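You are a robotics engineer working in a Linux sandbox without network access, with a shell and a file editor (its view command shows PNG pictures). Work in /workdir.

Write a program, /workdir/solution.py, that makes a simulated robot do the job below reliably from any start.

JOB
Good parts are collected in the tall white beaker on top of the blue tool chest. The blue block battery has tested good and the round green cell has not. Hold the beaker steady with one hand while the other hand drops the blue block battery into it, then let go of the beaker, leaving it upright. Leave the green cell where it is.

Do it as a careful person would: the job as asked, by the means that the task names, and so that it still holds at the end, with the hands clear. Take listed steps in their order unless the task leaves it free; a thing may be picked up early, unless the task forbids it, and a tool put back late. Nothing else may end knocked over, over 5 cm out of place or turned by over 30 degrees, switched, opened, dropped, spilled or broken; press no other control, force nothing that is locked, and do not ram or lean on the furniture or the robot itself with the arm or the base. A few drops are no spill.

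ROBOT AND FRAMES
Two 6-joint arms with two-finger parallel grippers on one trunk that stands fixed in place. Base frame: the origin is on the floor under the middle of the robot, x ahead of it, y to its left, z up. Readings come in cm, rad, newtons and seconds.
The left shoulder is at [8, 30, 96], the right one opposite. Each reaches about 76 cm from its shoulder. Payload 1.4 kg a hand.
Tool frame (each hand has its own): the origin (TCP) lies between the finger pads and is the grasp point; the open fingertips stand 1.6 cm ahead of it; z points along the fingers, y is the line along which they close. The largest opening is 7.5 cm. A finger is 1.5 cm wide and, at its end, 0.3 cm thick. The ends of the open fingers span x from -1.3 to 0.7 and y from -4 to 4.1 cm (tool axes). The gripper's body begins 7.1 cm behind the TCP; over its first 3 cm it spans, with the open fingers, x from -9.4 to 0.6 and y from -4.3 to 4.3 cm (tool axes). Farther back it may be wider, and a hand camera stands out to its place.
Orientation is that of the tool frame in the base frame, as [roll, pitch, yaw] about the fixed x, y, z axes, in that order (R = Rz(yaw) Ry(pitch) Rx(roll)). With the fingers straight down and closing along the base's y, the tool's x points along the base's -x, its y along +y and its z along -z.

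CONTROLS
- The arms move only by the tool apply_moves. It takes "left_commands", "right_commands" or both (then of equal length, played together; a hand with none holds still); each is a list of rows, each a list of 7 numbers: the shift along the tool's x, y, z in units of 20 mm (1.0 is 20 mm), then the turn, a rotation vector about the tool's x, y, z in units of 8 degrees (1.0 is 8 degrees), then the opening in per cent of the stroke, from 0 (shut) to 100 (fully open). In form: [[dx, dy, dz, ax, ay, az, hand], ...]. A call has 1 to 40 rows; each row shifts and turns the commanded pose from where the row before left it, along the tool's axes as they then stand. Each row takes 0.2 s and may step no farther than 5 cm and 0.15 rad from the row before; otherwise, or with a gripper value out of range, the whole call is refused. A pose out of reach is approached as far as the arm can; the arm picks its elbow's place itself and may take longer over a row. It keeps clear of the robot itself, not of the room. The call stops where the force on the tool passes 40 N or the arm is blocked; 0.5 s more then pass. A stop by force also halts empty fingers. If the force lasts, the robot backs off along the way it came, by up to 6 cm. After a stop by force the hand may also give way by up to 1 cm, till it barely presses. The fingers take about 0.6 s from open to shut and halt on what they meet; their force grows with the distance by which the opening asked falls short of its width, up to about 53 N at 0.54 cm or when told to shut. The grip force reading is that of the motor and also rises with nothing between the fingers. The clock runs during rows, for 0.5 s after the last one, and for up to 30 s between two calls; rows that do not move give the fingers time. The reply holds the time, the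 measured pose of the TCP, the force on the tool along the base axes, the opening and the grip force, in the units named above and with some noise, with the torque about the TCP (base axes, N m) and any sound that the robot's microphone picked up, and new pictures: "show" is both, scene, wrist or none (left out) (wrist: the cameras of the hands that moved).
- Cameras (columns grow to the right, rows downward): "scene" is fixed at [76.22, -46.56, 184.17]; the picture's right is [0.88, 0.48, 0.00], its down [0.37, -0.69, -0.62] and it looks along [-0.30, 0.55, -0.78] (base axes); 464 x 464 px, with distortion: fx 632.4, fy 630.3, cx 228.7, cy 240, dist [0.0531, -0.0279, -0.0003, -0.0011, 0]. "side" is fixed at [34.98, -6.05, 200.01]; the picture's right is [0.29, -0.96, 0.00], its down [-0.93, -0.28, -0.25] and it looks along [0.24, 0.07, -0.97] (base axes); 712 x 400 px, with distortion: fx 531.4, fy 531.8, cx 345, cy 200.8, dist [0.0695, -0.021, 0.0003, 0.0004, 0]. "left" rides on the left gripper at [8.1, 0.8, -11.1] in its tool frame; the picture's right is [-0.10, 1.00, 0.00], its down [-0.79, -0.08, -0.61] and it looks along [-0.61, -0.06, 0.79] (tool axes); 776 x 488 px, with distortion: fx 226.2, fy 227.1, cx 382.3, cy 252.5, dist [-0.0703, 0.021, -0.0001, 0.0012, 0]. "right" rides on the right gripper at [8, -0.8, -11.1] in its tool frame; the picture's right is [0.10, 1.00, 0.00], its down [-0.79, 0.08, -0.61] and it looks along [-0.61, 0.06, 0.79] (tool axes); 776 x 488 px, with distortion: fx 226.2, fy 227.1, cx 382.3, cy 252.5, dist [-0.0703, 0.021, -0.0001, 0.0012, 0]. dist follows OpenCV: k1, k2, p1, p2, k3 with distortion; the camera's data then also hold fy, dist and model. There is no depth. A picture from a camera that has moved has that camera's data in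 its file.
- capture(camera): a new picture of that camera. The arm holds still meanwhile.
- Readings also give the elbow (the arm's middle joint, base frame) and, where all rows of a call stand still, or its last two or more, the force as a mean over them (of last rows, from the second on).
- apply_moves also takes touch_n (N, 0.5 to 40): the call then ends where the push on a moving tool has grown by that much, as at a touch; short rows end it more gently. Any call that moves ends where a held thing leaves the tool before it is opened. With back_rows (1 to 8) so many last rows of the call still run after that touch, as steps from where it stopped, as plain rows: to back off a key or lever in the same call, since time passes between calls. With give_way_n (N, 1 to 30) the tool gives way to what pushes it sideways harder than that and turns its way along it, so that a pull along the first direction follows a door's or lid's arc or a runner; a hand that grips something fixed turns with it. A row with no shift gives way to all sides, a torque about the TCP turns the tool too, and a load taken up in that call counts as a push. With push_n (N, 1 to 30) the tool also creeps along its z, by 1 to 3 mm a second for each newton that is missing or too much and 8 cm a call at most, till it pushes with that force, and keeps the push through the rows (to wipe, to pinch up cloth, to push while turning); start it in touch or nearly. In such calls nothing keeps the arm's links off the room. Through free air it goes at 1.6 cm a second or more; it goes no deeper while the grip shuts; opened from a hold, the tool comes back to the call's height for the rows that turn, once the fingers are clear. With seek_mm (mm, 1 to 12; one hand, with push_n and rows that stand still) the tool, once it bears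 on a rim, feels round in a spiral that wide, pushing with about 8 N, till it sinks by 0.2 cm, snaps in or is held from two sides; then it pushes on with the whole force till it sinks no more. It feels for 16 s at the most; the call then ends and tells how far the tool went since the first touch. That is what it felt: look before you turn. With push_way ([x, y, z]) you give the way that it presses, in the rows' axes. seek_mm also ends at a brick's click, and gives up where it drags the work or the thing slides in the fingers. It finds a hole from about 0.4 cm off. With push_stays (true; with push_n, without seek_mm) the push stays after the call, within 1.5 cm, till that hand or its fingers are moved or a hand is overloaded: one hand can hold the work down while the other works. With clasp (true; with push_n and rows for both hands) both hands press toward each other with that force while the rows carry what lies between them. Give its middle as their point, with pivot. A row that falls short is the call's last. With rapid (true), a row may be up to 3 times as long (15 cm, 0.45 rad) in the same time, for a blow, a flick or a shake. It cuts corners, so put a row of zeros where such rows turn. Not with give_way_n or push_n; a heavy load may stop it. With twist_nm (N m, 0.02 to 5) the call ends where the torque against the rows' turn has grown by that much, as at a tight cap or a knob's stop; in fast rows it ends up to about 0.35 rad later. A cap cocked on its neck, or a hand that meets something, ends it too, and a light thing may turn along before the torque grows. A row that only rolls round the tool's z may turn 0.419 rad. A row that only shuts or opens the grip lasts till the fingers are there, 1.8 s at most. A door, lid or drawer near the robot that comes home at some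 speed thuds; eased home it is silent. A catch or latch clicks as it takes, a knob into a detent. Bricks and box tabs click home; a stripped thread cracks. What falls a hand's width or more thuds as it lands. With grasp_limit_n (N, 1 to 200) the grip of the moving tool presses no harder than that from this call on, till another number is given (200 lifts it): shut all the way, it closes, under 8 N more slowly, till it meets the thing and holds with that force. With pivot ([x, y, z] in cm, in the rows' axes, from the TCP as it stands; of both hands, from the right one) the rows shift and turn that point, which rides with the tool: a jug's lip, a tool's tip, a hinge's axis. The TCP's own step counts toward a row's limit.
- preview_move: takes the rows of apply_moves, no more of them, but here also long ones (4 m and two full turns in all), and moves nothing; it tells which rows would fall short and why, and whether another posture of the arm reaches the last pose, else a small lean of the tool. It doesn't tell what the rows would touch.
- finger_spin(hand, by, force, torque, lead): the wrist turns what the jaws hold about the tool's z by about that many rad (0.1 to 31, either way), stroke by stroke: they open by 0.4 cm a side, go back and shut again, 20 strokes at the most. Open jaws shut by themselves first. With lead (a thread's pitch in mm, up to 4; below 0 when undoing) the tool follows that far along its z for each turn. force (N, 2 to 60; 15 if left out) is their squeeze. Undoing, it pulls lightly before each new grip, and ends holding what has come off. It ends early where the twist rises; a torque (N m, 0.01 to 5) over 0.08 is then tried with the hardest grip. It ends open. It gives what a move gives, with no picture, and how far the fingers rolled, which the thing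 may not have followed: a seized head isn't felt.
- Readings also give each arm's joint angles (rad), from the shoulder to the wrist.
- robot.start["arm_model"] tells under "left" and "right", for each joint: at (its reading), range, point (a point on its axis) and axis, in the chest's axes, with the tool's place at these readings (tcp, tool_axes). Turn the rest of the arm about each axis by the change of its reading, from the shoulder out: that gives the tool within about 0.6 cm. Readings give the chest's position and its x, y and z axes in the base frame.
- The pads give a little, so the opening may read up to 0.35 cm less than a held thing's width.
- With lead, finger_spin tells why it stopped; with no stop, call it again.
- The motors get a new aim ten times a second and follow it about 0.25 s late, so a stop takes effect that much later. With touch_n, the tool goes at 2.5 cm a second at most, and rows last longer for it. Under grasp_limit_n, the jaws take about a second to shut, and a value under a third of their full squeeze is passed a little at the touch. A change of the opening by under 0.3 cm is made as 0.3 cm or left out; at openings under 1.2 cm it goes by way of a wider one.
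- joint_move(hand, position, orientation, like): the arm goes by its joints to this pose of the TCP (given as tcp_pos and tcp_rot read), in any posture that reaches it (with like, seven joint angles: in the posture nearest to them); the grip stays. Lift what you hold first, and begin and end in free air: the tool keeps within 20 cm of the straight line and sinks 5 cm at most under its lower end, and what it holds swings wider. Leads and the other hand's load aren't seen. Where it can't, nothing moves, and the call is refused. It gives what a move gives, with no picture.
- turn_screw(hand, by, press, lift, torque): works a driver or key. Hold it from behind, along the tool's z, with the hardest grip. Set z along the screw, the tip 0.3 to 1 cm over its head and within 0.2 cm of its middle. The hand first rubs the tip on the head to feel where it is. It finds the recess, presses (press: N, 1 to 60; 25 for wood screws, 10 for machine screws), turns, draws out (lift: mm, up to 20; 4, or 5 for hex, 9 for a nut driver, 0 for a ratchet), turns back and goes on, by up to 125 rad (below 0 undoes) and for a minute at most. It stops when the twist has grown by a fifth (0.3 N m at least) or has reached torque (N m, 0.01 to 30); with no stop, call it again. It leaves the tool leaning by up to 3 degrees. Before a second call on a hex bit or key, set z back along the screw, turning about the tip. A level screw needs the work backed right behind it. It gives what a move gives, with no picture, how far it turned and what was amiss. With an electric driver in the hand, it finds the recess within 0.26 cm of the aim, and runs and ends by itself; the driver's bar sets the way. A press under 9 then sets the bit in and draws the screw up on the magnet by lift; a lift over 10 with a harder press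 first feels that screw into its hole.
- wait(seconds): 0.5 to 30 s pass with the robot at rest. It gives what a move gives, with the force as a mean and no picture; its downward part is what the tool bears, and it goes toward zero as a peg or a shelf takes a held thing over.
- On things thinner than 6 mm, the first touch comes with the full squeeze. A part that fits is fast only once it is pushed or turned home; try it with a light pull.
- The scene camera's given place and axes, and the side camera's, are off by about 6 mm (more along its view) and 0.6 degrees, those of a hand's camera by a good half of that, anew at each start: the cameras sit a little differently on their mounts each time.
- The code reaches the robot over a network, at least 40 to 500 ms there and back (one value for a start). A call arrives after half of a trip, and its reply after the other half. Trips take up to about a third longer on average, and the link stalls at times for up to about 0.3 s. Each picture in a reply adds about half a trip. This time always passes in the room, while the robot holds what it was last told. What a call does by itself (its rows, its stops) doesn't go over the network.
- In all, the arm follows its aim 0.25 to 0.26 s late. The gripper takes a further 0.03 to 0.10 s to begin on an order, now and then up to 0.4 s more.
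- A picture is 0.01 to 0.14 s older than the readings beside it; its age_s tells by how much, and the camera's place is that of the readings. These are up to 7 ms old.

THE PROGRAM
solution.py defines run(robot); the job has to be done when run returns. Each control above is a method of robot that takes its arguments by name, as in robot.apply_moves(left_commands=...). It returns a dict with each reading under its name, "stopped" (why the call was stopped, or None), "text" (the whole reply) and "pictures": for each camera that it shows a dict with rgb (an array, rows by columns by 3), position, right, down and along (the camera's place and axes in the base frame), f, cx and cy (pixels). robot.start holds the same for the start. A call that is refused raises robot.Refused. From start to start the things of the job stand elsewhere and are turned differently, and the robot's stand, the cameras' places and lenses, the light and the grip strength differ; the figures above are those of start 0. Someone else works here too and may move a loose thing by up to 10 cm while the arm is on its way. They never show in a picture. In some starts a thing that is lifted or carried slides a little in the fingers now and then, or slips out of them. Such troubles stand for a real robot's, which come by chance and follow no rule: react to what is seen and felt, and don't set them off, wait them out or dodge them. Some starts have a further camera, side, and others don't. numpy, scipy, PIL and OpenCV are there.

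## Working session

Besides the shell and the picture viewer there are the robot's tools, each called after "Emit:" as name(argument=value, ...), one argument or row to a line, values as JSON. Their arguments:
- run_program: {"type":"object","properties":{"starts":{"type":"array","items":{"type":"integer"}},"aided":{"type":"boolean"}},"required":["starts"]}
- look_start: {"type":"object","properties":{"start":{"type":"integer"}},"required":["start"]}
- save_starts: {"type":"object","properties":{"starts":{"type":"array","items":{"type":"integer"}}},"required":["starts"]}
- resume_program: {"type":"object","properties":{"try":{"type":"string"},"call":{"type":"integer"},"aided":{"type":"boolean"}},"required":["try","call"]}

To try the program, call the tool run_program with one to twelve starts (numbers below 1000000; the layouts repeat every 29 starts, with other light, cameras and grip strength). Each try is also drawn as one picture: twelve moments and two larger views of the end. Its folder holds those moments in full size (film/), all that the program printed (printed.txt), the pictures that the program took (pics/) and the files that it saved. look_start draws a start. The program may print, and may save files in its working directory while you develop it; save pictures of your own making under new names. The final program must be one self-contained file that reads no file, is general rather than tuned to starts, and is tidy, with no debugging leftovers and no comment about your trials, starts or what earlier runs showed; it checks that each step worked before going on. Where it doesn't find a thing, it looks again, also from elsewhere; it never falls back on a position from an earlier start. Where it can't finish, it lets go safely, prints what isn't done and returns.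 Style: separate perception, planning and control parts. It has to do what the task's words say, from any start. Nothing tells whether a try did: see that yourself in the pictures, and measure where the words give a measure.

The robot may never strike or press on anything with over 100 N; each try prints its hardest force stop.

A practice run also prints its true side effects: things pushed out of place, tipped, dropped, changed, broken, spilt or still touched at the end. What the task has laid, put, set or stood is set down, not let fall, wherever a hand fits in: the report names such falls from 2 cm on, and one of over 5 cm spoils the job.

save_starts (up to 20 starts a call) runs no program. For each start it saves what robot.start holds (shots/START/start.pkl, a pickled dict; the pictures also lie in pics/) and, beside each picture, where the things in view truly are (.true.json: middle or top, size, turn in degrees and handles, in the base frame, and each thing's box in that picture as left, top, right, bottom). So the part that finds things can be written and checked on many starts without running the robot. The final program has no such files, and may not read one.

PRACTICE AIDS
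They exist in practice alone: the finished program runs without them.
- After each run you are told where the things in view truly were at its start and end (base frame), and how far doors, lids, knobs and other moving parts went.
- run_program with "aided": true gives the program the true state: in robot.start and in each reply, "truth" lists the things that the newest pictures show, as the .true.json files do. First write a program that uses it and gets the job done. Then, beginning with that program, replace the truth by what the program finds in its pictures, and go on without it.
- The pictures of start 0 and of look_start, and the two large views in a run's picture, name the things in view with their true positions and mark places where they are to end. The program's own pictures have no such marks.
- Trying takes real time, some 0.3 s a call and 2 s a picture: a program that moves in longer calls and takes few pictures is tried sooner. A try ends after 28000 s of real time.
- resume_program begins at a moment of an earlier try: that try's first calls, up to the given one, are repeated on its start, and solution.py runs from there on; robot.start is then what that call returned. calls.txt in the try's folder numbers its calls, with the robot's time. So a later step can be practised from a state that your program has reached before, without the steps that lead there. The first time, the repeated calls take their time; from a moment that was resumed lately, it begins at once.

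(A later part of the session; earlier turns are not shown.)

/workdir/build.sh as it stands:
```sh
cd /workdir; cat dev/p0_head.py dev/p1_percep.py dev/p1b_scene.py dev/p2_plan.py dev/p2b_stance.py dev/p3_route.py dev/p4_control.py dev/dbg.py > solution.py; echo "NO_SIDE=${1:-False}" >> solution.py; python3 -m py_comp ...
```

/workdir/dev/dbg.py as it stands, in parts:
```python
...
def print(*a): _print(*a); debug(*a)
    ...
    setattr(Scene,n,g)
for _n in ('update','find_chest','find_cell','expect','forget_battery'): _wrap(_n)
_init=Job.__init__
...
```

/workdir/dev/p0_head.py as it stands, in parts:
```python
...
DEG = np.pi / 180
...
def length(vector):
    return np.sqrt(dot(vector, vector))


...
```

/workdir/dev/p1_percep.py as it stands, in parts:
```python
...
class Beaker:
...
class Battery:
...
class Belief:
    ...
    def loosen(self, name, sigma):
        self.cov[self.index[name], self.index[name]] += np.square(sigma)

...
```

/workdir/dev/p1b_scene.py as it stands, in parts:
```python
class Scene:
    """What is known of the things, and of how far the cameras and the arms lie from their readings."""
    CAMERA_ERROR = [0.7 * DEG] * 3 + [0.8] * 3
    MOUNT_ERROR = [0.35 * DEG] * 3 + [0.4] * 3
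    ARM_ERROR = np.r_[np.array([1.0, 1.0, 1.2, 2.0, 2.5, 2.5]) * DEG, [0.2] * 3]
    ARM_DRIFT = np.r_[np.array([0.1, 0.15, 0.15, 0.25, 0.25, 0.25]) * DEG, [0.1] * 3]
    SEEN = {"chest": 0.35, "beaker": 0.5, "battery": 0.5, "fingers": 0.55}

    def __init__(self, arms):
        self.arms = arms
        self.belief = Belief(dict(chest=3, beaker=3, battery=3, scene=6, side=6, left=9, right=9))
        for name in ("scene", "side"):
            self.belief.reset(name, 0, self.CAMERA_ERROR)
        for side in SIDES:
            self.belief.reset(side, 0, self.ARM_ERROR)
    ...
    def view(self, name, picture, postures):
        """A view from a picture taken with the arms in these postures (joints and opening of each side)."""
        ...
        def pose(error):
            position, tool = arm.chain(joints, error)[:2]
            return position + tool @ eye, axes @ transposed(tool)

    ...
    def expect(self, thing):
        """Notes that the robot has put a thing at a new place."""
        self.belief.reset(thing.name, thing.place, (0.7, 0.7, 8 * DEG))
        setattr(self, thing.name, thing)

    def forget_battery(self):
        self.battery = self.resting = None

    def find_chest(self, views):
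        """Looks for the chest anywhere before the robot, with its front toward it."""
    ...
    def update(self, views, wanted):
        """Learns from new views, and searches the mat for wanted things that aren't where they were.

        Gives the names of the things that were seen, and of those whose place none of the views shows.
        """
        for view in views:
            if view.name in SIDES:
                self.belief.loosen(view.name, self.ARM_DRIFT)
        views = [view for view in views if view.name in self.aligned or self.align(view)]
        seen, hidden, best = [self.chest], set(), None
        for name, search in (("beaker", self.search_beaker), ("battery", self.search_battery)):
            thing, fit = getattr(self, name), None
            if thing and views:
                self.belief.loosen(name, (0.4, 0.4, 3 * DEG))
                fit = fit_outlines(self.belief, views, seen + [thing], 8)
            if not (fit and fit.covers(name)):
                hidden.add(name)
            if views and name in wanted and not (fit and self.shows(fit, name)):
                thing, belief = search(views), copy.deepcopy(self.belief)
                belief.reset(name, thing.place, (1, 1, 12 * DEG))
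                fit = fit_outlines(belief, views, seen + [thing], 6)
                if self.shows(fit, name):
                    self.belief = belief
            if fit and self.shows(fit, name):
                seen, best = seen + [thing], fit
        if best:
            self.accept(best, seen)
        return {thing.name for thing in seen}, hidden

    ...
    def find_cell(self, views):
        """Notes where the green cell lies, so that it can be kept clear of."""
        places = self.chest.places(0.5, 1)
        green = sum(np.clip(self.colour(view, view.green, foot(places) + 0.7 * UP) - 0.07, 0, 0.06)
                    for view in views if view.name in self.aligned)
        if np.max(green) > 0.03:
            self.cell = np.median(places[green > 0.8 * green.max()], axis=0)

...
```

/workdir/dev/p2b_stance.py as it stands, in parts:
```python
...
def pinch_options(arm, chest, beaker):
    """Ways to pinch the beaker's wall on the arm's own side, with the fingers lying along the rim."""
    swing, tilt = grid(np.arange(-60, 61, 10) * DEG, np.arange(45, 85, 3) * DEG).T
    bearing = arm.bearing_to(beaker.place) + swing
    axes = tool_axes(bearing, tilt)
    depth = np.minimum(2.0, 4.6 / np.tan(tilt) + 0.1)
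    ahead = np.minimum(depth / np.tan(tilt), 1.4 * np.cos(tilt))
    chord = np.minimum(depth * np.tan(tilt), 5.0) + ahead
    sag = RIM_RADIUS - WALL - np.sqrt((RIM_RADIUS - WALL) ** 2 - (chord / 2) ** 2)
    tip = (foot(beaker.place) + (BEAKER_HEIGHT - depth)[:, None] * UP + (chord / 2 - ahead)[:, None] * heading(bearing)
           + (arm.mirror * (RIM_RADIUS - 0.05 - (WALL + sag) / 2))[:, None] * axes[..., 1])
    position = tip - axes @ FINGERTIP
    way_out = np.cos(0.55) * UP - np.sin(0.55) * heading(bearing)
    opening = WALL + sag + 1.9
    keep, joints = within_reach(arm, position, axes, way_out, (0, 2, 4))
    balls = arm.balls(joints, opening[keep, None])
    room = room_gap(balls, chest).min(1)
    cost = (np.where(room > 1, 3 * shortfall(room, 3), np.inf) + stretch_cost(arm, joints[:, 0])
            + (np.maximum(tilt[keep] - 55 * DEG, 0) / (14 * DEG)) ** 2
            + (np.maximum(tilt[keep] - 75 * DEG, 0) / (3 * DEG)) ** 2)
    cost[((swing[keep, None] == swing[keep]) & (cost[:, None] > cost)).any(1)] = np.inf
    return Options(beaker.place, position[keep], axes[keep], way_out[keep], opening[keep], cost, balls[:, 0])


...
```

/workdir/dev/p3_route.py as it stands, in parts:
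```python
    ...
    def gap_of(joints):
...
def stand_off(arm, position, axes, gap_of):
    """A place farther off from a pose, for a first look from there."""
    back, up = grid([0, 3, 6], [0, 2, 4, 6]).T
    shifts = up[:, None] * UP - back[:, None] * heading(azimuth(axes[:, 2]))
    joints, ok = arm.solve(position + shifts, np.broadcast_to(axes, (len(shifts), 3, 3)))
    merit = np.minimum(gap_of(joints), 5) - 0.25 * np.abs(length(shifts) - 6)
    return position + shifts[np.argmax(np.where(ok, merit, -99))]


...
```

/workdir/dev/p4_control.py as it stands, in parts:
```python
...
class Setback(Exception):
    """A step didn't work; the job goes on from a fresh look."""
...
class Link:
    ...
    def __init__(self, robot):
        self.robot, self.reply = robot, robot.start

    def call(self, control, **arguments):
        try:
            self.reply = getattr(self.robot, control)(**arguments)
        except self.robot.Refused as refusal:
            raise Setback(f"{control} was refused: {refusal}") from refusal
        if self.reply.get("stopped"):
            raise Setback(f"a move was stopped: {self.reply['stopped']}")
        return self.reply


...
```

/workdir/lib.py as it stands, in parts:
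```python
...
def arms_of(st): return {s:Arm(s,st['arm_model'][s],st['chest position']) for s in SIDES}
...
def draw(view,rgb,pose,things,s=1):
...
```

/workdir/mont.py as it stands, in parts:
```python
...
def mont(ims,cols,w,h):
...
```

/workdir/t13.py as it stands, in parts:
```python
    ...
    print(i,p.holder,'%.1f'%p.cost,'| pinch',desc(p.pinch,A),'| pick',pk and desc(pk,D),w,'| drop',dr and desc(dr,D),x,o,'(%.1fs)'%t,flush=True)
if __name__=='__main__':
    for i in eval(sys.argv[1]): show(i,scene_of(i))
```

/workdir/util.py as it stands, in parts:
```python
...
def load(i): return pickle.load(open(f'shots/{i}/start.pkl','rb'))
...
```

Emit:
run_program(
  starts=[21,4,5,15,28],
  aided=true,
)

```text
start 21: the program crashed; ended at 1 s after 2 calls; force stops 0; side effects: none; picture: runs/008_start21/film.png
truly, at the start (base frame, cm): block battery middle [53.8, -9.0, 98.4], turned -86.0 degrees; water beaker middle [56.8, 2.4, 102.5], turned 94.0 degrees; rechargeable cell middle [55.0, 15.9, 96.7], turned -90.0 degrees; top tool chest drawer middle [61.1, 5.0, 87.2], slid to 0.0 (shut 0.0, open 37.5); second tool chest drawer middle [61.1, 5.0, 77.9], slid to 0.0 (shut 0.0, open 37.5); third tool chest drawer middle [61.1, 5.0, 68.5], slid to 0.0 (shut 0.0, open 37.5)
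truly, at the end (base frame, cm): block battery middle [53.8, -9.0, 98.4], turned -86.0 degrees; water beaker middle [56.8, 2.4, 102.5], turned 94.0 degrees; rechargeable cell middle [55.0, 15.9, 96.7], turned -90.0 degrees; top tool chest drawer middle [61.1, 5.0, 87.2], slid to 0.0 (shut 0.0, open 37.5); second tool chest drawer middle [61.1, 5.0, 77.9], slid to 0.0 (shut 0.0, open 37.5); third tool chest drawer middle [61.1, 5.0, 68.5], slid to 0.0 (shut 0.0, open 37.5)
truly, parts that move: top tool chest drawer slides from 0 (shut) to 375 (open) mm: 0 at the start, 0 to 0 on the way, 0 at the end; second tool chest drawer slides from 0 (shut) to 375 (open) mm: 0 at the start, 0 to 0 on the way, 0 at the end; third tool chest drawer slides from 0 (shut) to 375 (open) mm: 0 at the start, 0 to 0 on the way, 0 at the end
Traceback (most recent call last):
  File "solution.py", line 1695, in run
    try: _run(robot)
         ~~~~^^^^^^^
  File "solution.py", line 1637, in run
    obstacle = job.run()
  File "solution.py", line 1611, in run
    if self.work():
       ~~~~~~~~~^^
  File "solution.py", line 1549, in work
    self.find_chest()
    ~~~~~~~~~~~~~~~^^
  File "solution.py", line 1343, in find_chest
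    views = self.views(self.fixed_cameras)
  File "solution.py", line 1327, in views
    postures = {side: (hand.joints, hand.width) for side, hand in self.hands.items()}
                       ^^^^^^^^^^^
  File "solution.py", line 1231, in joints
    return np.delete(self.link.reply[f"{self.side}_joint angles"], 2)
                     ~~~~~~~~~~~~~~~^^^^^^^^^^^^^^^^^^^^^^^^^^^^^
KeyError: 'left_joint angles'

start 4: the program crashed; ended at 1 s after 2 calls; force stops 0; side effects: none; picture: runs/008_start4/film.png
truly, at the start (base frame, cm): block battery middle [65.0, -13.1, 98.4], turned 29.0 degrees; water beaker middle [60.4, -4.7, 102.5], turned -82.0 degrees; rechargeable cell middle [60.0, 10.3, 96.7], turned -90.0 degrees; top tool chest drawer middle [66.1, 10.0, 87.2], slid to 0.0 (shut 0.0, open 37.5); second tool chest drawer middle [66.1, 10.0, 77.9], slid to 0.0 (shut 0.0, open 37.5); third tool chest drawer middle [66.1, 10.0, 68.5], slid to 0.0 (shut 0.0, open 37.5); fourth tool chest drawer middle [66.1, 10.0, 59.2], slid to 0.0 (shut 0.0, open 37.5)
truly, at the end (base frame, cm): block battery middle [65.0, -13.1, 98.4], turned 29.0 degrees; water beaker middle [60.4, -4.7, 102.5], turned -82.0 degrees; rechargeable cell middle [60.0, 10.3, 96.7], turned -90.0 degrees; top tool chest drawer middle [66.1, 10.0, 87.2], slid to 0.0 (shut 0.0, open 37.5); second tool chest drawer middle [66.1, 10.0, 77.9], slid to 0.0 (shut 0.0, open 37.5); third tool chest drawer middle [66.1, 10.0, 68.5], slid to 0.0 (shut 0.0, open 37.5); fourth tool chest drawer middle [66.1, 10.0, 59.2], slid to 0.0 (shut 0.0, open 37.5)
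truly, parts that move: top tool chest drawer slides from 0 (shut) to 375 (open) mm: 0 at the start, 0 to 0 on the way, 0 at the end; second tool chest drawer slides from 0 (shut) to 375 (open) mm: 0 at the start, 0 to 0 on the way, 0 at the end; third tool chest drawer slides from 0 (shut) to 375 (open) mm: 0 at the start, 0 to 0 on the way, 0 at the end; fourth tool chest drawer slides from 0 (shut) to 375 (open) mm: 0 at the start, 0 to 0 on the way, 0 at the end
Traceback (most recent call last):
  File "solution.py", line 1695, in run
    try: _run(robot)
         ~~~~^^^^^^^
  File "solution.py", line 1637, in run
    obstacle = job.run()
  File "solution.py", line 1611, in run
    if self.work():
       ~~~~~~~~~^^
  File "solution.py", line 1549, in work
    self.find_chest()
    ~~~~~~~~~~~~~~~^^
  File "solution.py", line 1343, in find_chest
    views = self.views(self.fixed_cameras)
  File "solution.py", line 1327, in views
    postures = {side: (hand.joints, hand.width) for side, hand in self.hands.items()}
                       ^^^^^^^^^^^
  File "solution.py", line 1231, in joints
    return np.delete(self.link.reply[f"{self.side}_joint angles"], 2)
                     ~~~~~~~~~~~~~~~^^^^^^^^^^^^^^^^^^^^^^^^^^^^^
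KeyError: 'left_joint angles'

start 5: the program crashed; ended at 0 s after 2 calls; force stops 0; side effects: none; picture: runs/008_start5/film.png
truly, at the start (base frame, cm): block battery middle [61.9, -26.4, 98.4], turned 24.0 degrees; water beaker middle [59.5, -15.8, 102.5], turned 7.0 degrees; rechargeable cell middle [60.0, 12.6, 96.7], turned -90.0 degrees; top tool chest drawer middle [66.1, 5.0, 87.2], slid to 0.0 (shut 0.0, open 37.5); second tool chest drawer middle [66.1, 5.0, 77.9], slid to 0.0 (shut 0.0, open 37.5); third tool chest drawer middle [66.1, 5.0, 68.5], slid to 0.0 (shut 0.0, open 37.5)
truly, at the end (base frame, cm): block battery middle [61.9, -26.4, 98.4], turned 24.0 degrees; water beaker middle [59.5, -15.8, 102.5], turned 7.0 degrees; rechargeable cell middle [60.0, 12.6, 96.7], turned -90.0 degrees; top tool chest drawer middle [66.1, 5.0, 87.2], slid to 0.0 (shut 0.0, open 37.5); second tool chest drawer middle [66.1, 5.0, 77.9], slid to 0.0 (shut 0.0, open 37.5); third tool chest drawer middle [66.1, 5.0, 68.5], slid to 0.0 (shut 0.0, open 37.5)
truly, parts that move: top tool chest drawer slides from 0 (shut) to 375 (open) mm: 0 at the start, 0 to 0 on the way, 0 at the end; second tool chest drawer slides from 0 (shut) to 375 (open) mm: 0 at the start, 0 to 0 on the way, 0 at the end; third tool chest drawer slides from 0 (shut) to 375 (open) mm: 0 at the start, 0 to 0 on the way, 0 at the end
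Traceback (most recent call last):
  File "solution.py", line 1695, in run
    try: _run(robot)
         ~~~~^^^^^^^
  File "solution.py", line 1637, in run
    obstacle = job.run()
  File "solution.py", line 1611, in run
    if self.work():
       ~~~~~~~~~^^
  File "solution.py", line 1549, in work
    self.find_chest()
    ~~~~~~~~~~~~~~~^^
  File "solution.py", line 1343, in find_chest
    views = self.views(self.fixed_cameras)
  File "solution.py", line 1327, in views
    postures = {side: (hand.joints, hand.width) for side, hand in self.hands.items()}
                       ^^^^^^^^^^^
  File "solution.py", line 1231, in joints
    return np.delete(self.link.reply[f"{self.side}_joint angles"], 2)
                     ~~~~~~~~~~~~~~~^^^^^^^^^^^^^^^^^^^^^^^^^^^^^
KeyError: 'left_joint angles'

start 15: the program crashed; ended at 1 s after 2 calls; force stops 0; side effects: none; picture: runs/008_start15/film.png
truly, at the start (base frame, cm): block battery middle [47.3, 25.5, 98.4], turned -114.0 degrees; water beaker middle [52.9, 37.6, 102.5], turned 146.0 degrees; rechargeable cell middle [29.3, 48.5, 96.7], turned -45.0 degrees; top tool chest drawer middle [39.7, 46.8, 87.2], slid to 0.0 (shut 0.0, open 37.5); console top shell middle [43.4, 66.9, 97.9], turned -42.0 degrees; second tool chest drawer middle [39.7, 46.8, 77.9], slid to 0.0 (shut 0.0, open 37.5); third tool chest drawer middle [39.7, 46.8, 68.5], slid to 0.0 (shut 0.0, open 37.5)
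truly, at the end (base frame, cm): block battery middle [47.3, 25.5, 98.4], turned -114.0 degrees; water beaker middle [52.9, 37.6, 102.5], turned 146.0 degrees; rechargeable cell middle [29.3, 48.5, 96.7], turned -45.0 degrees; top tool chest drawer middle [39.7, 46.8, 87.2], slid to 0.0 (shut 0.0, open 37.5); console top shell middle [43.4, 66.9, 97.9], turned -42.0 degrees; second tool chest drawer middle [39.7, 46.8, 77.9], slid to 0.0 (shut 0.0, open 37.5); third tool chest drawer middle [39.7, 46.8, 68.5], slid to 0.0 (shut 0.0, open 37.5)
truly, parts that move: top tool chest drawer slides from 0 (shut) to 375 (open) mm: 0 at the start, 0 to 0 on the way, 0 at the end; second tool chest drawer slides from 0 (shut) to 375 (open) mm: 0 at the start, 0 to 0 on the way, 0 at the end; third tool chest drawer slides from 0 (shut) to 375 (open) mm: 0 at the start, 0 to 0 on the way, 0 at the end
Traceback (most recent call last):
  File "solution.py", line 1695, in run
    try: _run(robot)
         ~~~~^^^^^^^
  File "solution.py", line 1637, in run
    obstacle = job.run()
  File "solution.py", line 1611, in run
    if self.work():
       ~~~~~~~~~^^
  File "solution.py", line 1549, in work
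    self.find_chest()
    ~~~~~~~~~~~~~~~^^
  File "solution.py", line 1343, in find_chest
    views = self.views(self.fixed_cameras)
  File "solution.py", line 1327, in views
    postures = {side: (hand.joints, hand.width) for side, hand in self.hands.items()}
                       ^^^^^^^^^^^
  File "solution.py", line 1231, in joints
    return np.delete(self.link.reply[f"{self.side}_joint angles"], 2)
                     ~~~~~~~~~~~~~~~^^^^^^^^^^^^^^^^^^^^^^^^^^^^^
KeyError: 'left_joint angles'

start 28: the program crashed; ended at 1 s after 2 calls; force stops 0; side effects: none; picture: runs/008_start28/film.png
truly, at the start (base frame, cm): block battery middle [62.0, -16.2, 98.4], turned -170.0 degrees; water beaker middle [69.5, -1.6, 102.5], turned -21.0 degrees; rechargeable cell middle [61.5, 25.0, 96.7], turned -90.0 degrees; top tool chest drawer middle [71.1, 10.0, 87.2], slid to 0.0 (shut 0.0, open 37.5); second tool chest drawer middle [71.1, 10.0, 77.9], slid to 0.0 (shut 0.0, open 37.5); third tool chest drawer middle [71.1, 10.0, 68.5], slid to 0.0 (shut 0.0, open 37.5)
truly, at the end (base frame, cm): block battery middle [62.0, -16.2, 98.4], turned -170.0 degrees; water beaker middle [69.5, -1.6, 102.5], turned -21.0 degrees; rechargeable cell middle [61.5, 25.0, 96.7], turned -90.0 degrees; top tool chest drawer middle [71.1, 10.0, 87.2], slid to 0.0 (shut 0.0, open 37.5); second tool chest drawer middle [71.1, 10.0, 77.9], slid to 0.0 (shut 0.0, open 37.5); third tool chest drawer middle [71.1, 10.0, 68.5], slid to 0.0 (shut 0.0, open 37.5)
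truly, parts that move: top tool chest drawer slides from 0 (shut) to 375 (open) mm: 0 at the start, 0 to 0 on the way, 0 at the end; second tool chest drawer slides from 0 (shut) to 375 (open) mm: 0 at the start, 0 to 0 on the way, 0 at the end; third tool chest drawer slides from 0 (shut) to 375 (open) mm: 0 at the start, 0 to 0 on the way, 0 at the end
Traceback (most recent call last):
  File "solution.py", line 1695, in run
    try: _run(robot)
         ~~~~^^^^^^^
  File "solution.py", line 1637, in run
    obstacle = job.run()
  File "solution.py", line 1611, in run
    if self.work():
       ~~~~~~~~~^^
  File "solution.py", line 1549, in work
    self.find_chest()
    ~~~~~~~~~~~~~~~^^
  File "solution.py", line 1343, in find_chest
    views = self.views(self.fixed_cameras)
  File "solution.py", line 1327, in views
    postures = {side: (hand.joints, hand.width) for side, hand in self.hands.items()}
                       ^^^^^^^^^^^
  File "solution.py", line 1231, in joints
    return np.delete(self.link.reply[f"{self.side}_joint angles"], 2)
                     ~~~~~~~~~~~~~~~^^^^^^^^^^^^^^^^^^^^^^^^^^^^^
KeyError: 'left_joint angles'
```

```bash
cd /workdir && python3 - <<'E'
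def sub(f,a,b):
    s=open(f).read(); assert s.count(a)==1,(f,a,s.count(a)); open(f,'w').write(s.replace(a,b))
f='dev/p4_control.py'
sub(f,"self.robot, self.reply = robot, robot.start","self.robot, self.readings = robot, dict(robot.start)")
sub(f,'''            self.reply = getattr(self.robot, control)(**arguments)
''','''            reply = getattr(self.robot, control)(**arguments)
''')
sub(f,'''        if self.reply.get("stopped"):
            raise Setback(f"a move was stopped: {self.reply['stopped']}")
        return self.reply
''','''        self.readings.update(reply)
        if reply.get("stopped"):
            raise Setback(f"a move was stopped: {reply['stopped']}")
        return reply
''')
for f in ('dev/p4_control.py','dev/dbg.py'):
    s=open(f).read().replace('link.reply','link.readings').replace('s.reply','s.readings'); open(f,'w').write(s)
E
sh build.sh
```

```text
(no output)
```

Emit:
run_program(
  starts=[21],
  aided=true,
)

```text
start 21: the program ran to its end; ended at 80 s after 42 calls; force stops 0; side effects: none; picture: runs/009_start21/film.png
truly, at the start (base frame, cm): block battery middle [53.8, -9.0, 98.4], turned -86.0 degrees; water beaker middle [56.8, 2.4, 102.5], turned 94.0 degrees; rechargeable cell middle [55.0, 15.9, 96.7], turned -90.0 degrees; top tool chest drawer middle [61.1, 5.0, 87.2], slid to 0.0 (shut 0.0, open 37.5); second tool chest drawer middle [61.1, 5.0, 77.9], slid to 0.0 (shut 0.0, open 37.5); third tool chest drawer middle [61.1, 5.0, 68.5], slid to 0.0 (shut 0.0, open 37.5)
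truly, at the end (base frame, cm): block battery middle [57.0, 1.3, 98.8], turned -27.0 degrees; water beaker middle [57.5, 1.8, 102.5], turned 101.0 degrees; rechargeable cell middle [55.0, 15.9, 96.7], turned -90.0 degrees; top tool chest drawer middle [61.1, 5.0, 87.2], slid to 0.0 (shut 0.0, open 37.5)
truly, parts that move: top tool chest drawer slides from 0 (shut) to 375 (open) mm: 0 at the start, 0 to 0 on the way, 0 at the end; second tool chest drawer slides from 0 (shut) to 375 (open) mm: 0 at the start, 0 to 0 on the way, 0 at the end; third tool chest drawer slides from 0 (shut) to 375 (open) mm: 0 at the start, 0 to 0 on the way, 0 at the end; fourth tool chest drawer slides from 0 (shut) to 375 (open) mm: 0 at the start, 0 to 0 on the way, 0 at the end
Done: the battery is in the beaker, which stands upright and free.
```

```bash
cd /workdir; cat runs/009_start21/log.txt | cut -c1-230
```

```text
route left 1 4.0
route right 1 4.0
t=13 look all  seen batbeache: bea [56.56  1.67] bat [53.53 -9.79] 97 4.45 sc.che 40/62 sc.bea 5/8 sc.bat 0/1 si.che 76/83 si.bea 69/70 si.bat 32/32 le.che 68/85 le.bea 65/70 le.bat 32/32 ri.che 64/87 ri.bea 65/70 ri.bat 17/32 TRU
('left', np.float64(1.5602203049364585), 'relay', None, 'shift', array([0., 0., 0.]))
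route left 1 4.0
t=22 look left beaker seen batbeache: bea [56.34  1.76] bat [53.41 -9.84] 93 4.45 le.che 23/40 le.bea 61/61 le.bat 30/32 TRUE battery [53.8, -9.0, 98.4] y-86 t0  beaker [56.8, 2.4, 102.5] y94 t0
route left 1 4.0
t=24 look left beaker seen batbeache: bea [56.23  1.81] bat [53.28 -9.71] 93 4.45 le.che 21/39 le.bea 49/65 le.bat 16/18 TRUE battery [53.8, -9.0, 98.4] y-86 t0  beaker [56.8, 2.4, 102.5] y94 t0
glide left 0 err [ 0.2   0.04 -0.51] trim [0. 0. 0.] [7.5, -2.2, 4.3]
t=27 look left beaker seen batbeache: bea [56.25  1.87] bat [53.27 -9.66] 92 4.45 le.che 23/38 le.bea 41/44 le.bat 14/16 TRUE battery [53.8, -9.0, 98.4] y-86 t0  beaker [56.8, 2.4, 102.5] y94 t0
glide left 0 err [-0.1   0.04  0.38] trim [-0.12 -0.02  0.3 ] [-2.0, 1.2, 0.3]
pinch width 0.55 17.4 expected 0.6754603195451869 tilt 57.0
t=32 look left beaker seen batbeache: bea [56.67  1.64] bat [53.27 -9.62] 93 4.45 le.che 21/36 le.bea 35/42 le.bat 12/15 TRUE battery [53.8, -9.0, 98.4] y-86 t0  beaker [57.4, 2.0, 102.6] y101 t1
route right 1 4.0
t=36 look right battery seen batche: bea [56.73  1.72] bat [53.39 -9.43] 93 4.45 ri.che 28/94 ri.bat 25/27 TRUE battery [53.8, -9.0, 98.4] y-86 t0  beaker [57.4, 1.9, 102.6] y101 t1
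route right 1 4.0
t=38 look right battery seen batbeache: bea [56.87  1.62] bat [53.8  -9.48] 93 4.45 ri.che 29/67 ri.bea 12/35 ri.bat 32/32 TRUE battery [53.8, -9.0, 98.4] y-86 t0  beaker [57.4, 1.9, 102.6] y101 t1
glide right 0 err [-0.15 -0.03 -0.05] trim [0. 0. 0.] [-4.0, -2.6, -1.2]
battery width 2.59 tilt 59.99999999999999 cost 0.30003405473960376
glide right 0 err [-0.12  0.04 -0.49] trim [0.09 0.02 0.03] [0.5, -0.9, -3.4]
route right 2 4.0
t=53 look right beaker seen beache: bea [56.85  1.4 ] ri.che 15/33 ri.bea 38/46 TRUE battery [53.6, -5.0, 117.6] y-28 t11  beaker [57.4, 1.9, 102.6] y101 t1
route right 1 4.0
t=56 look right beaker seen beache: bea [56.81  1.47] ri.che 13/26 ri.bea 30/46 TRUE battery [56.5, -0.3, 114.3] y-28 t12  beaker [57.4, 1.8, 102.6] y101 t1
glide right 0 err [ 0.19 -0.12 -0.05] trim [ 0.15 -0.01  0.32] [3.2, 0.8, 0.9]
t=59 look right beaker seen beache: bea [56.88  1.47] ri.che 14/31 ri.bea 33/38 TRUE battery [56.8, 0.5, 109.7] y-28 t12  beaker [57.4, 1.8, 102.6] y101 t1
room in mouth 2.21920048043474 cost 0.3739377488863606 tilt 72.0
t=61 heard: thud
glide right 0 err [-0.1   0.17  0.49] trim [0.   0.06 0.29] [-6.6, -0.9, -3.7]
route right 1 4.0
glide left 0 err [-0.02 -0.17  0.07] trim [-0.04 -0.04  0.02] [0.3, -0.3, -1.2]
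route left 1 4.0
t=79 look all  seen beache: bea [57.18  1.4 ] sc.che 42/62 sc.bea 6/8 si.che 77/84 si.bea 69/70 le.che 62/80 le.bea 67/70 ri.che 60/82 ri.bea 63/70 TRUE battery [57.0, 1.3, 98.8] y-27 t0  beaker [57.5, 1.8, 102.5] y101 t0
Done: the battery is in the beaker, which stands upright and free.
```

```bash
cd /workdir && cat > rp.py <<'E'
from lib import *
def replay(run,want=(),s=1,verbose=True,crop=None,hook=None):
    L=pickle.load(open(f'runs/{run}/log.pkl','rb')); S=Scene(arms_of(L[0][1])); V={}; ims=[]; acc=S.accept
    def accept(fit,things): S.lastfit=fit; acc(fit,things)
    S.accept=accept
    for k,e in enumerate(L):
        if e[0]=='view':
            p=dict(e[2]); p['rgb']=cv2.imdecode(p['rgb'],1); v=S.view(e[1],p,e[3]); v.rgb=p['rgb']; v.t=e[5]; v.truth=e[4]; v.postures=e[3]; V[k]=v
        elif e[0]=='find_chest': S.find_chest([V[i] for i in e[1]])
        elif e[0]=='find_cell': S.find_cell([V[i] for i in e[1]])
        elif e[0]=='forget_battery': S.forget_battery()
        elif e[0]=='expect': S.expect(Beaker(e[2]) if e[1]=='beaker' else Battery(e[2],e[3]))
        elif e[0]=='update':
            vs=[V[i] for i in e[1]]; S.lastfit=None
            if hook: hook(S,vs,e[2],k)
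            seen,hid=S.update(vs,e[2]); f=S.lastfit
            if verbose: print(k,'t=%.0f'%vs[-1].t,[v.name for v in vs],''.join(sorted(x[:3] for x in seen)),*(t.place[:2] for t in (S.beaker,S.battery) if t),S.battery and S.battery.size[2],' '.join(f'{q[0][:2]}.{q[1][:3]} {f.met[q]}/{f.in_view[q]}' for q in f.met) if f else '-')
            if k in want:
                for v in vs: ims.append((f'{k} {v.name}',draw(v,v.rgb,v.pose(S.belief[v.name]),[S.chest,S.beaker,S.battery],s)))
    return S,ims
if __name__=='__main__':
    want=eval(sys.argv[2]) if len(sys.argv)>2 else ()
    S,ims=replay(sys.argv[1],want)
    if ims: cv2.imwrite('v/m.png',mont(ims,2,776,488)[...,::-1])
E
python3 rp.py 009_start21 "(20,22,25,29)"
```

```text
4 t=0 ['scene', 'side'] beache [56.64  1.58] None sc.che 49/73 sc.bea 70/70 si.che 91/98 si.bea 69/70
9 t=13 ['scene', 'side', 'left', 'right'] batbeache [56.56  1.67] [53.53 -9.79] 4.45 sc.che 40/62 sc.bea 5/8 sc.bat 0/1 si.che 76/83 si.bea 69/70 si.bat 32/32 le.che 68/85 le.bea 65/70 le.bat 32/32 ri.che 64/87 ri.bea 65/70 ri.bat 17/32
12 t=22 ['left'] batbeache [56.34  1.76] [53.41 -9.84] 4.45 le.che 23/40 le.bea 61/61 le.bat 30/32
14 t=24 ['left'] batbeache [56.23  1.81] [53.28 -9.71] 4.45 le.che 21/39 le.bea 49/65 le.bat 16/18
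16 t=27 ['left'] batbeache [56.25  1.87] [53.27 -9.66] 4.45 le.che 23/38 le.bea 41/44 le.bat 14/16
18 t=32 ['left'] batbeache [56.67  1.64] [53.27 -9.62] 4.45 le.che 21/36 le.bea 35/42 le.bat 12/15
20 t=36 ['right'] batche [56.73  1.72] [53.39 -9.43] 4.45 ri.che 28/94 ri.bat 25/27
22 t=38 ['right'] batbeache [56.87  1.62] [53.8  -9.48] 4.45 ri.che 29/67 ri.bea 12/35 ri.bat 32/32
25 t=53 ['right'] beache [56.85  1.4 ] None ri.che 15/33 ri.bea 38/46
27 t=56 ['right'] beache [56.81  1.47] None ri.che 13/26 ri.bea 30/46
29 t=59 ['right'] beache [56.88  1.47] None ri.che 14/31 ri.bea 33/38
34 t=79 ['scene', 'side', 'left', 'right'] beache [57.18  1.4 ] None sc.che 42/62 sc.bea 6/8 si.che 77/84 si.bea 69/70 le.che 62/80 le.bea 67/70 ri.che 60/82 ri.bea 63/70
```

View /workdir/v/m.png

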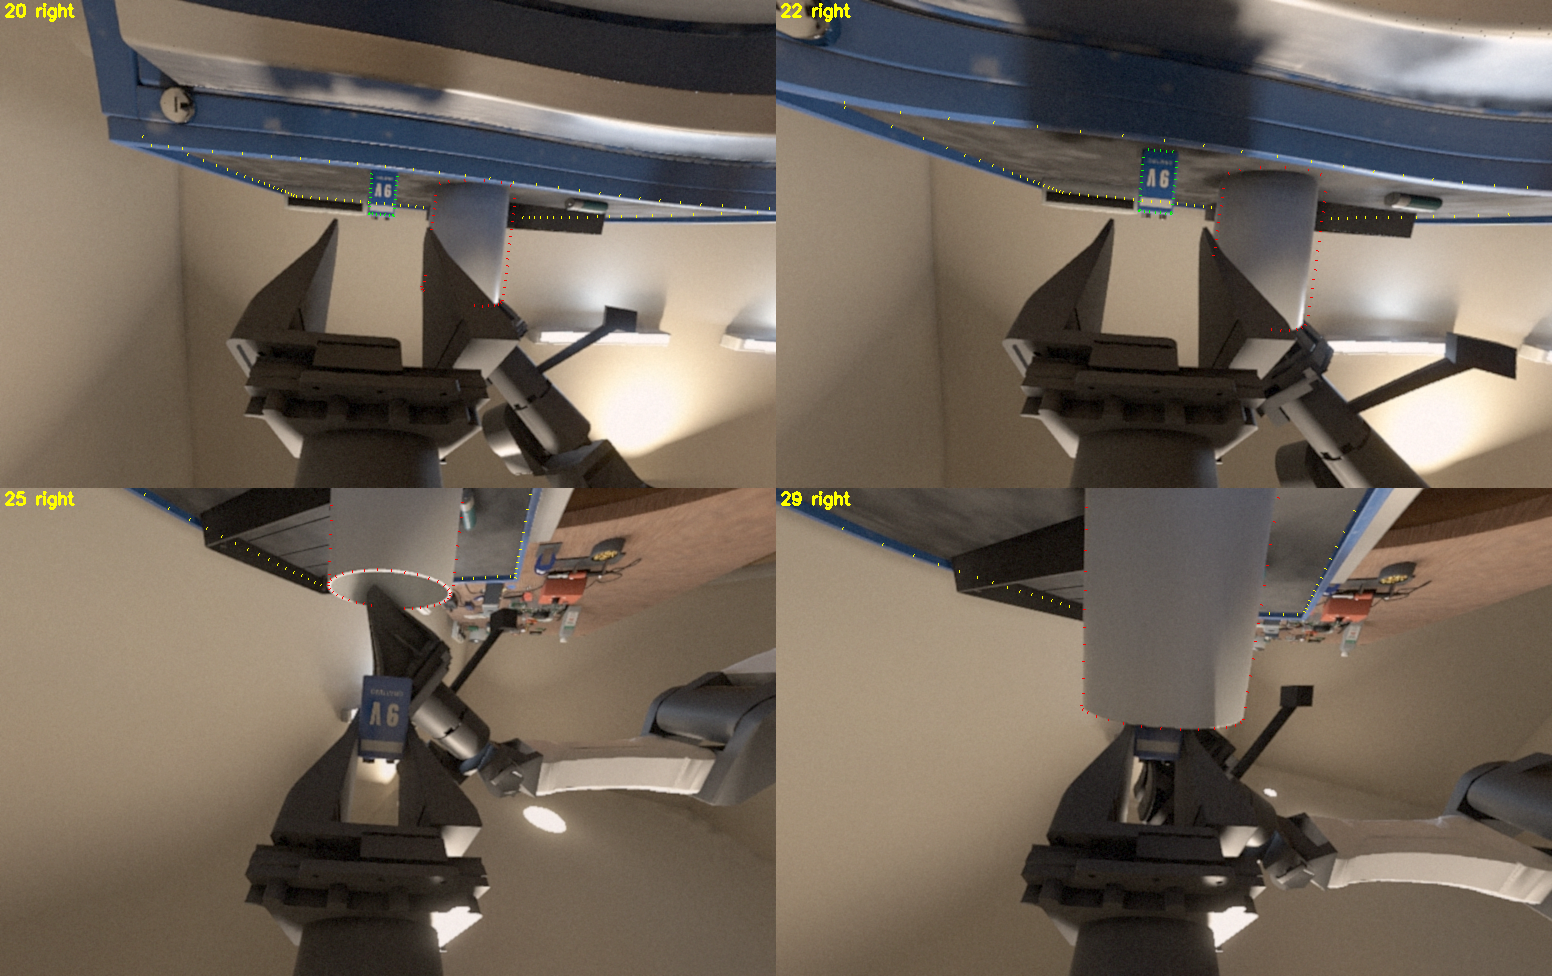

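```bash
cd /workdir && python3 - <<'E'
def sub(f,a,b):
    s=open(f).read(); assert s.count(a)==1,(f,a,s.count(a)); open(f,'w').write(s.replace(a,b))
sub('dev/p3_route.py',"merit = np.minimum(gap_of(joints), 5) - 0.25 * np.abs(length(shifts) - 6)","merit = np.minimum(gap_of(joints), 3.5) - 0.25 * np.abs(length(shifts) - 6) + 0.15 * up")
sub('dev/p1b_scene.py',"self.belief.loosen(name, (0.4, 0.4, 3 * DEG))","self.belief.loosen(name, self.THING_DRIFT[name])")
sub('dev/p1b_scene.py','''    SEEN = {''','''    THING_DRIFT = {"beaker": (0.4, 0.4, 0), "battery": (0.2, 0.2, 3 * DEG)}
    SEEN = {''')
sub('dev/p2b_stance.py',"(chord / 2 - ahead)[:, None]","(chord / 2 - ahead - 0.25)[:, None]")
E
sh build.sh
cat > sm.py <<'E'
import sys,re
for r in sys.argv[1:]:
    print('==',r)
    for l in open(f'runs/{r}/log.txt'):
        l=l.rstrip()
        if l.startswith('route') and l.endswith('4.0'): continue
        if l.startswith('glide'):
            m=re.search(r'glide (\w+) (\d) err \[(.*?)\]',l); e=[float(x) for x in m.group(3).split()]
            if m.group(2)=='0' and max(map(abs,e))<0.7: continue
        l=l.replace('np.float64','').replace('battery','bat').replace('beaker','bkr')
        l=re.sub(r'(\d\.\d\d)\d+',r'\1',l); l=re.sub(r' \w\w\.che \d+/\d+','',l); l=re.sub(r' +',' ',l)
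        print(l[:210])
E
```

```text
(no output)
```

Emit:
run_program(
  starts=[4,5,15,28],
  aided=true,
)

```text
start 4: the program ran to its end; ended at 100 s after 42 calls; force stops 0; side effects: none; picture: runs/010_start4/film.png
truly, at the start (base frame, cm): block battery middle [65.0, -13.1, 98.4], turned 29.0 degrees; water beaker middle [60.4, -4.7, 102.5], turned -82.0 degrees; rechargeable cell middle [60.0, 10.3, 96.7], turned -90.0 degrees; top tool chest drawer middle [66.1, 10.0, 87.2], slid to 0.0 (shut 0.0, open 37.5); second tool chest drawer middle [66.1, 10.0, 77.9], slid to 0.0 (shut 0.0, open 37.5); third tool chest drawer middle [66.1, 10.0, 68.5], slid to 0.0 (shut 0.0, open 37.5); fourth tool chest drawer middle [66.1, 10.0, 59.2], slid to 0.0 (shut 0.0, open 37.5)
truly, at the end (base frame, cm): block battery middle [62.5, -4.0, 99.2], turned 37.0 degrees; water beaker middle [60.9, -5.1, 102.5], turned -79.0 degrees; rechargeable cell middle [60.0, 10.3, 96.7], turned -90.0 degrees
truly, parts that move: top tool chest drawer slides from 0 (shut) to 375 (open) mm: 0 at the start, 0 to 0 on the way, 0 at the end; second tool chest drawer slides from 0 (shut) to 375 (open) mm: 0 at the start, 0 to 0 on the way, 0 at the end; third tool chest drawer slides from 0 (shut) to 375 (open) mm: 0 at the start, 0 to 0 on the way, 0 at the end; fourth tool chest drawer slides from 0 (shut) to 375 (open) mm: 0 at the start, 0 to 0 on the way, 0 at the end
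Done: the battery is in the beaker, which stands upright and free.

start 5: the program ran to its end; ended at 368 s after 201 calls; force stops 0; side effects: none; picture: runs/010_start5/film.png
truly, at the start (base frame, cm): block battery middle [61.9, -26.4, 98.4], turned 24.0 degrees; water beaker middle [59.5, -15.8, 102.5], turned 7.0 degrees; rechargeable cell middle [60.0, 12.6, 96.7], turned -90.0 degrees; top tool chest drawer middle [66.1, 5.0, 87.2], slid to 0.0 (shut 0.0, open 37.5); second tool chest drawer middle [66.1, 5.0, 77.9], slid to 0.0 (shut 0.0, open 37.5); third tool chest drawer middle [66.1, 5.0, 68.5], slid to 0.0 (shut 0.0, open 37.5)
truly, at the end (base frame, cm): block battery middle [59.9, -14.9, 97.3], turned 45.0 degrees; water beaker middle [60.7, -16.1, 102.5], turned 18.0 degrees; rechargeable cell middle [60.0, 12.6, 96.7], turned -90.0 degrees
truly, parts that move: top tool chest drawer slides from 0 (shut) to 375 (open) mm: 0 at the start, 0 to 0 on the way, 0 at the end; second tool chest drawer slides from 0 (shut) to 375 (open) mm: 0 at the start, 0 to 0 on the way, 0 at the end; third tool chest drawer slides from 0 (shut) to 375 (open) mm: 0 at the start, 0 to 0 on the way, 0 at the end
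Setback: the right hand can't get at the battery.
Setback: the fingers missed the battery.
Setback: the battery isn't where it was.
Setback: the battery isn't where it was.
Setback: the battery isn't to be seen on the chest.
Setback: the battery isn't where it was.
Setback: the battery isn't where it was.
Setback: the battery isn't where it was.
Setback: the battery isn't where it was.
Setback: the fingers missed the battery.
Setback: the battery isn't where it was.
Setback: the battery isn't to be seen on the chest.
Not done: the battery isn't in the beaker (the battery isn't to be seen on the chest).

start 15: the program ran to its end; ended at 222 s after 113 calls; force stops 0; side effects: none; picture: runs/010_start15/film.png
truly, at the start (base frame, cm): block battery middle [47.3, 25.5, 98.4], turned -114.0 degrees; water beaker middle [52.9, 37.6, 102.5], turned 146.0 degrees; rechargeable cell middle [29.3, 48.5, 96.7], turned -45.0 degrees; top tool chest drawer middle [39.7, 46.8, 87.2], slid to 0.0 (shut 0.0, open 37.5); console top shell middle [43.4, 66.9, 97.9], turned -42.0 degrees; second tool chest drawer middle [39.7, 46.8, 77.9], slid to 0.0 (shut 0.0, open 37.5); third tool chest drawer middle [39.7, 46.8, 68.5], slid to 0.0 (shut 0.0, open 37.5)
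truly, at the end (base frame, cm): water beaker middle [52.6, 37.5, 102.5], turned 142.0 degrees; rechargeable cell middle [29.3, 48.5, 96.7], turned -45.0 degrees; top tool chest drawer middle [39.7, 46.8, 87.2], slid to 0.0 (shut 0.0, open 37.5); console top shell middle [43.4, 66.9, 97.9], turned -42.0 degrees; disc drive middle [69.9, 44.5, 98.0], turned -50.0 degrees; second tool chest drawer middle [39.7, 46.8, 77.9], slid to 0.0 (shut 0.0, open 37.5)
truly, parts that move: top tool chest drawer slides from 0 (shut) to 375 (open) mm: 0 at the start, 0 to 0 on the way, 0 at the end; second tool chest drawer slides from 0 (shut) to 375 (open) mm: 0 at the start, 0 to 0 on the way, 0 at the end; third tool chest drawer slides from 0 (shut) to 375 (open) mm: 0 at the start, 0 to 0 on the way, 0 at the end
Setback: the battery isn't where it was.
Setback: the right hand can't get at the battery.
Setback: the right hand can't get at the battery.
Setback: the things stand out of the hands' reach.
Setback: the things stand out of the hands' reach.
Not done: the battery isn't in the beaker (the things stand out of the hands' reach).

start 28: the program ran to its end; ended at 105 s after 43 calls; force stops 0; side effects: none; picture: runs/010_start28/film.png
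truly, at the start (base frame, cm): block battery middle [62.0, -16.2, 98.4], turned -170.0 degrees; water beaker middle [69.5, -1.6, 102.5], turned -21.0 degrees; rechargeable cell middle [61.5, 25.0, 96.7], turned -90.0 degrees; top tool chest drawer middle [71.1, 10.0, 87.2], slid to 0.0 (shut 0.0, open 37.5); second tool chest drawer middle [71.1, 10.0, 77.9], slid to 0.0 (shut 0.0, open 37.5); third tool chest drawer middle [71.1, 10.0, 68.5], slid to 0.0 (shut 0.0, open 37.5)
truly, at the end (base frame, cm): block battery middle [71.3, -1.8, 98.8], turned -156.0 degrees; water beaker middle [70.3, -1.7, 102.5], turned -17.0 degrees; rechargeable cell middle [61.5, 25.0, 96.7], turned -90.0 degrees
truly, parts that move: top tool chest drawer slides from 0 (shut) to 375 (open) mm: 0 at the start, 0 to 0 on the way, 0 at the end; second tool chest drawer slides from 0 (shut) to 375 (open) mm: 0 at the start, 0 to 0 on the way, 0 at the end; third tool chest drawer slides from 0 (shut) to 375 (open) mm: 0 at the start, 0 to 0 on the way, 0 at the end
Done: the battery is in the beaker, which stands upright and free.
```

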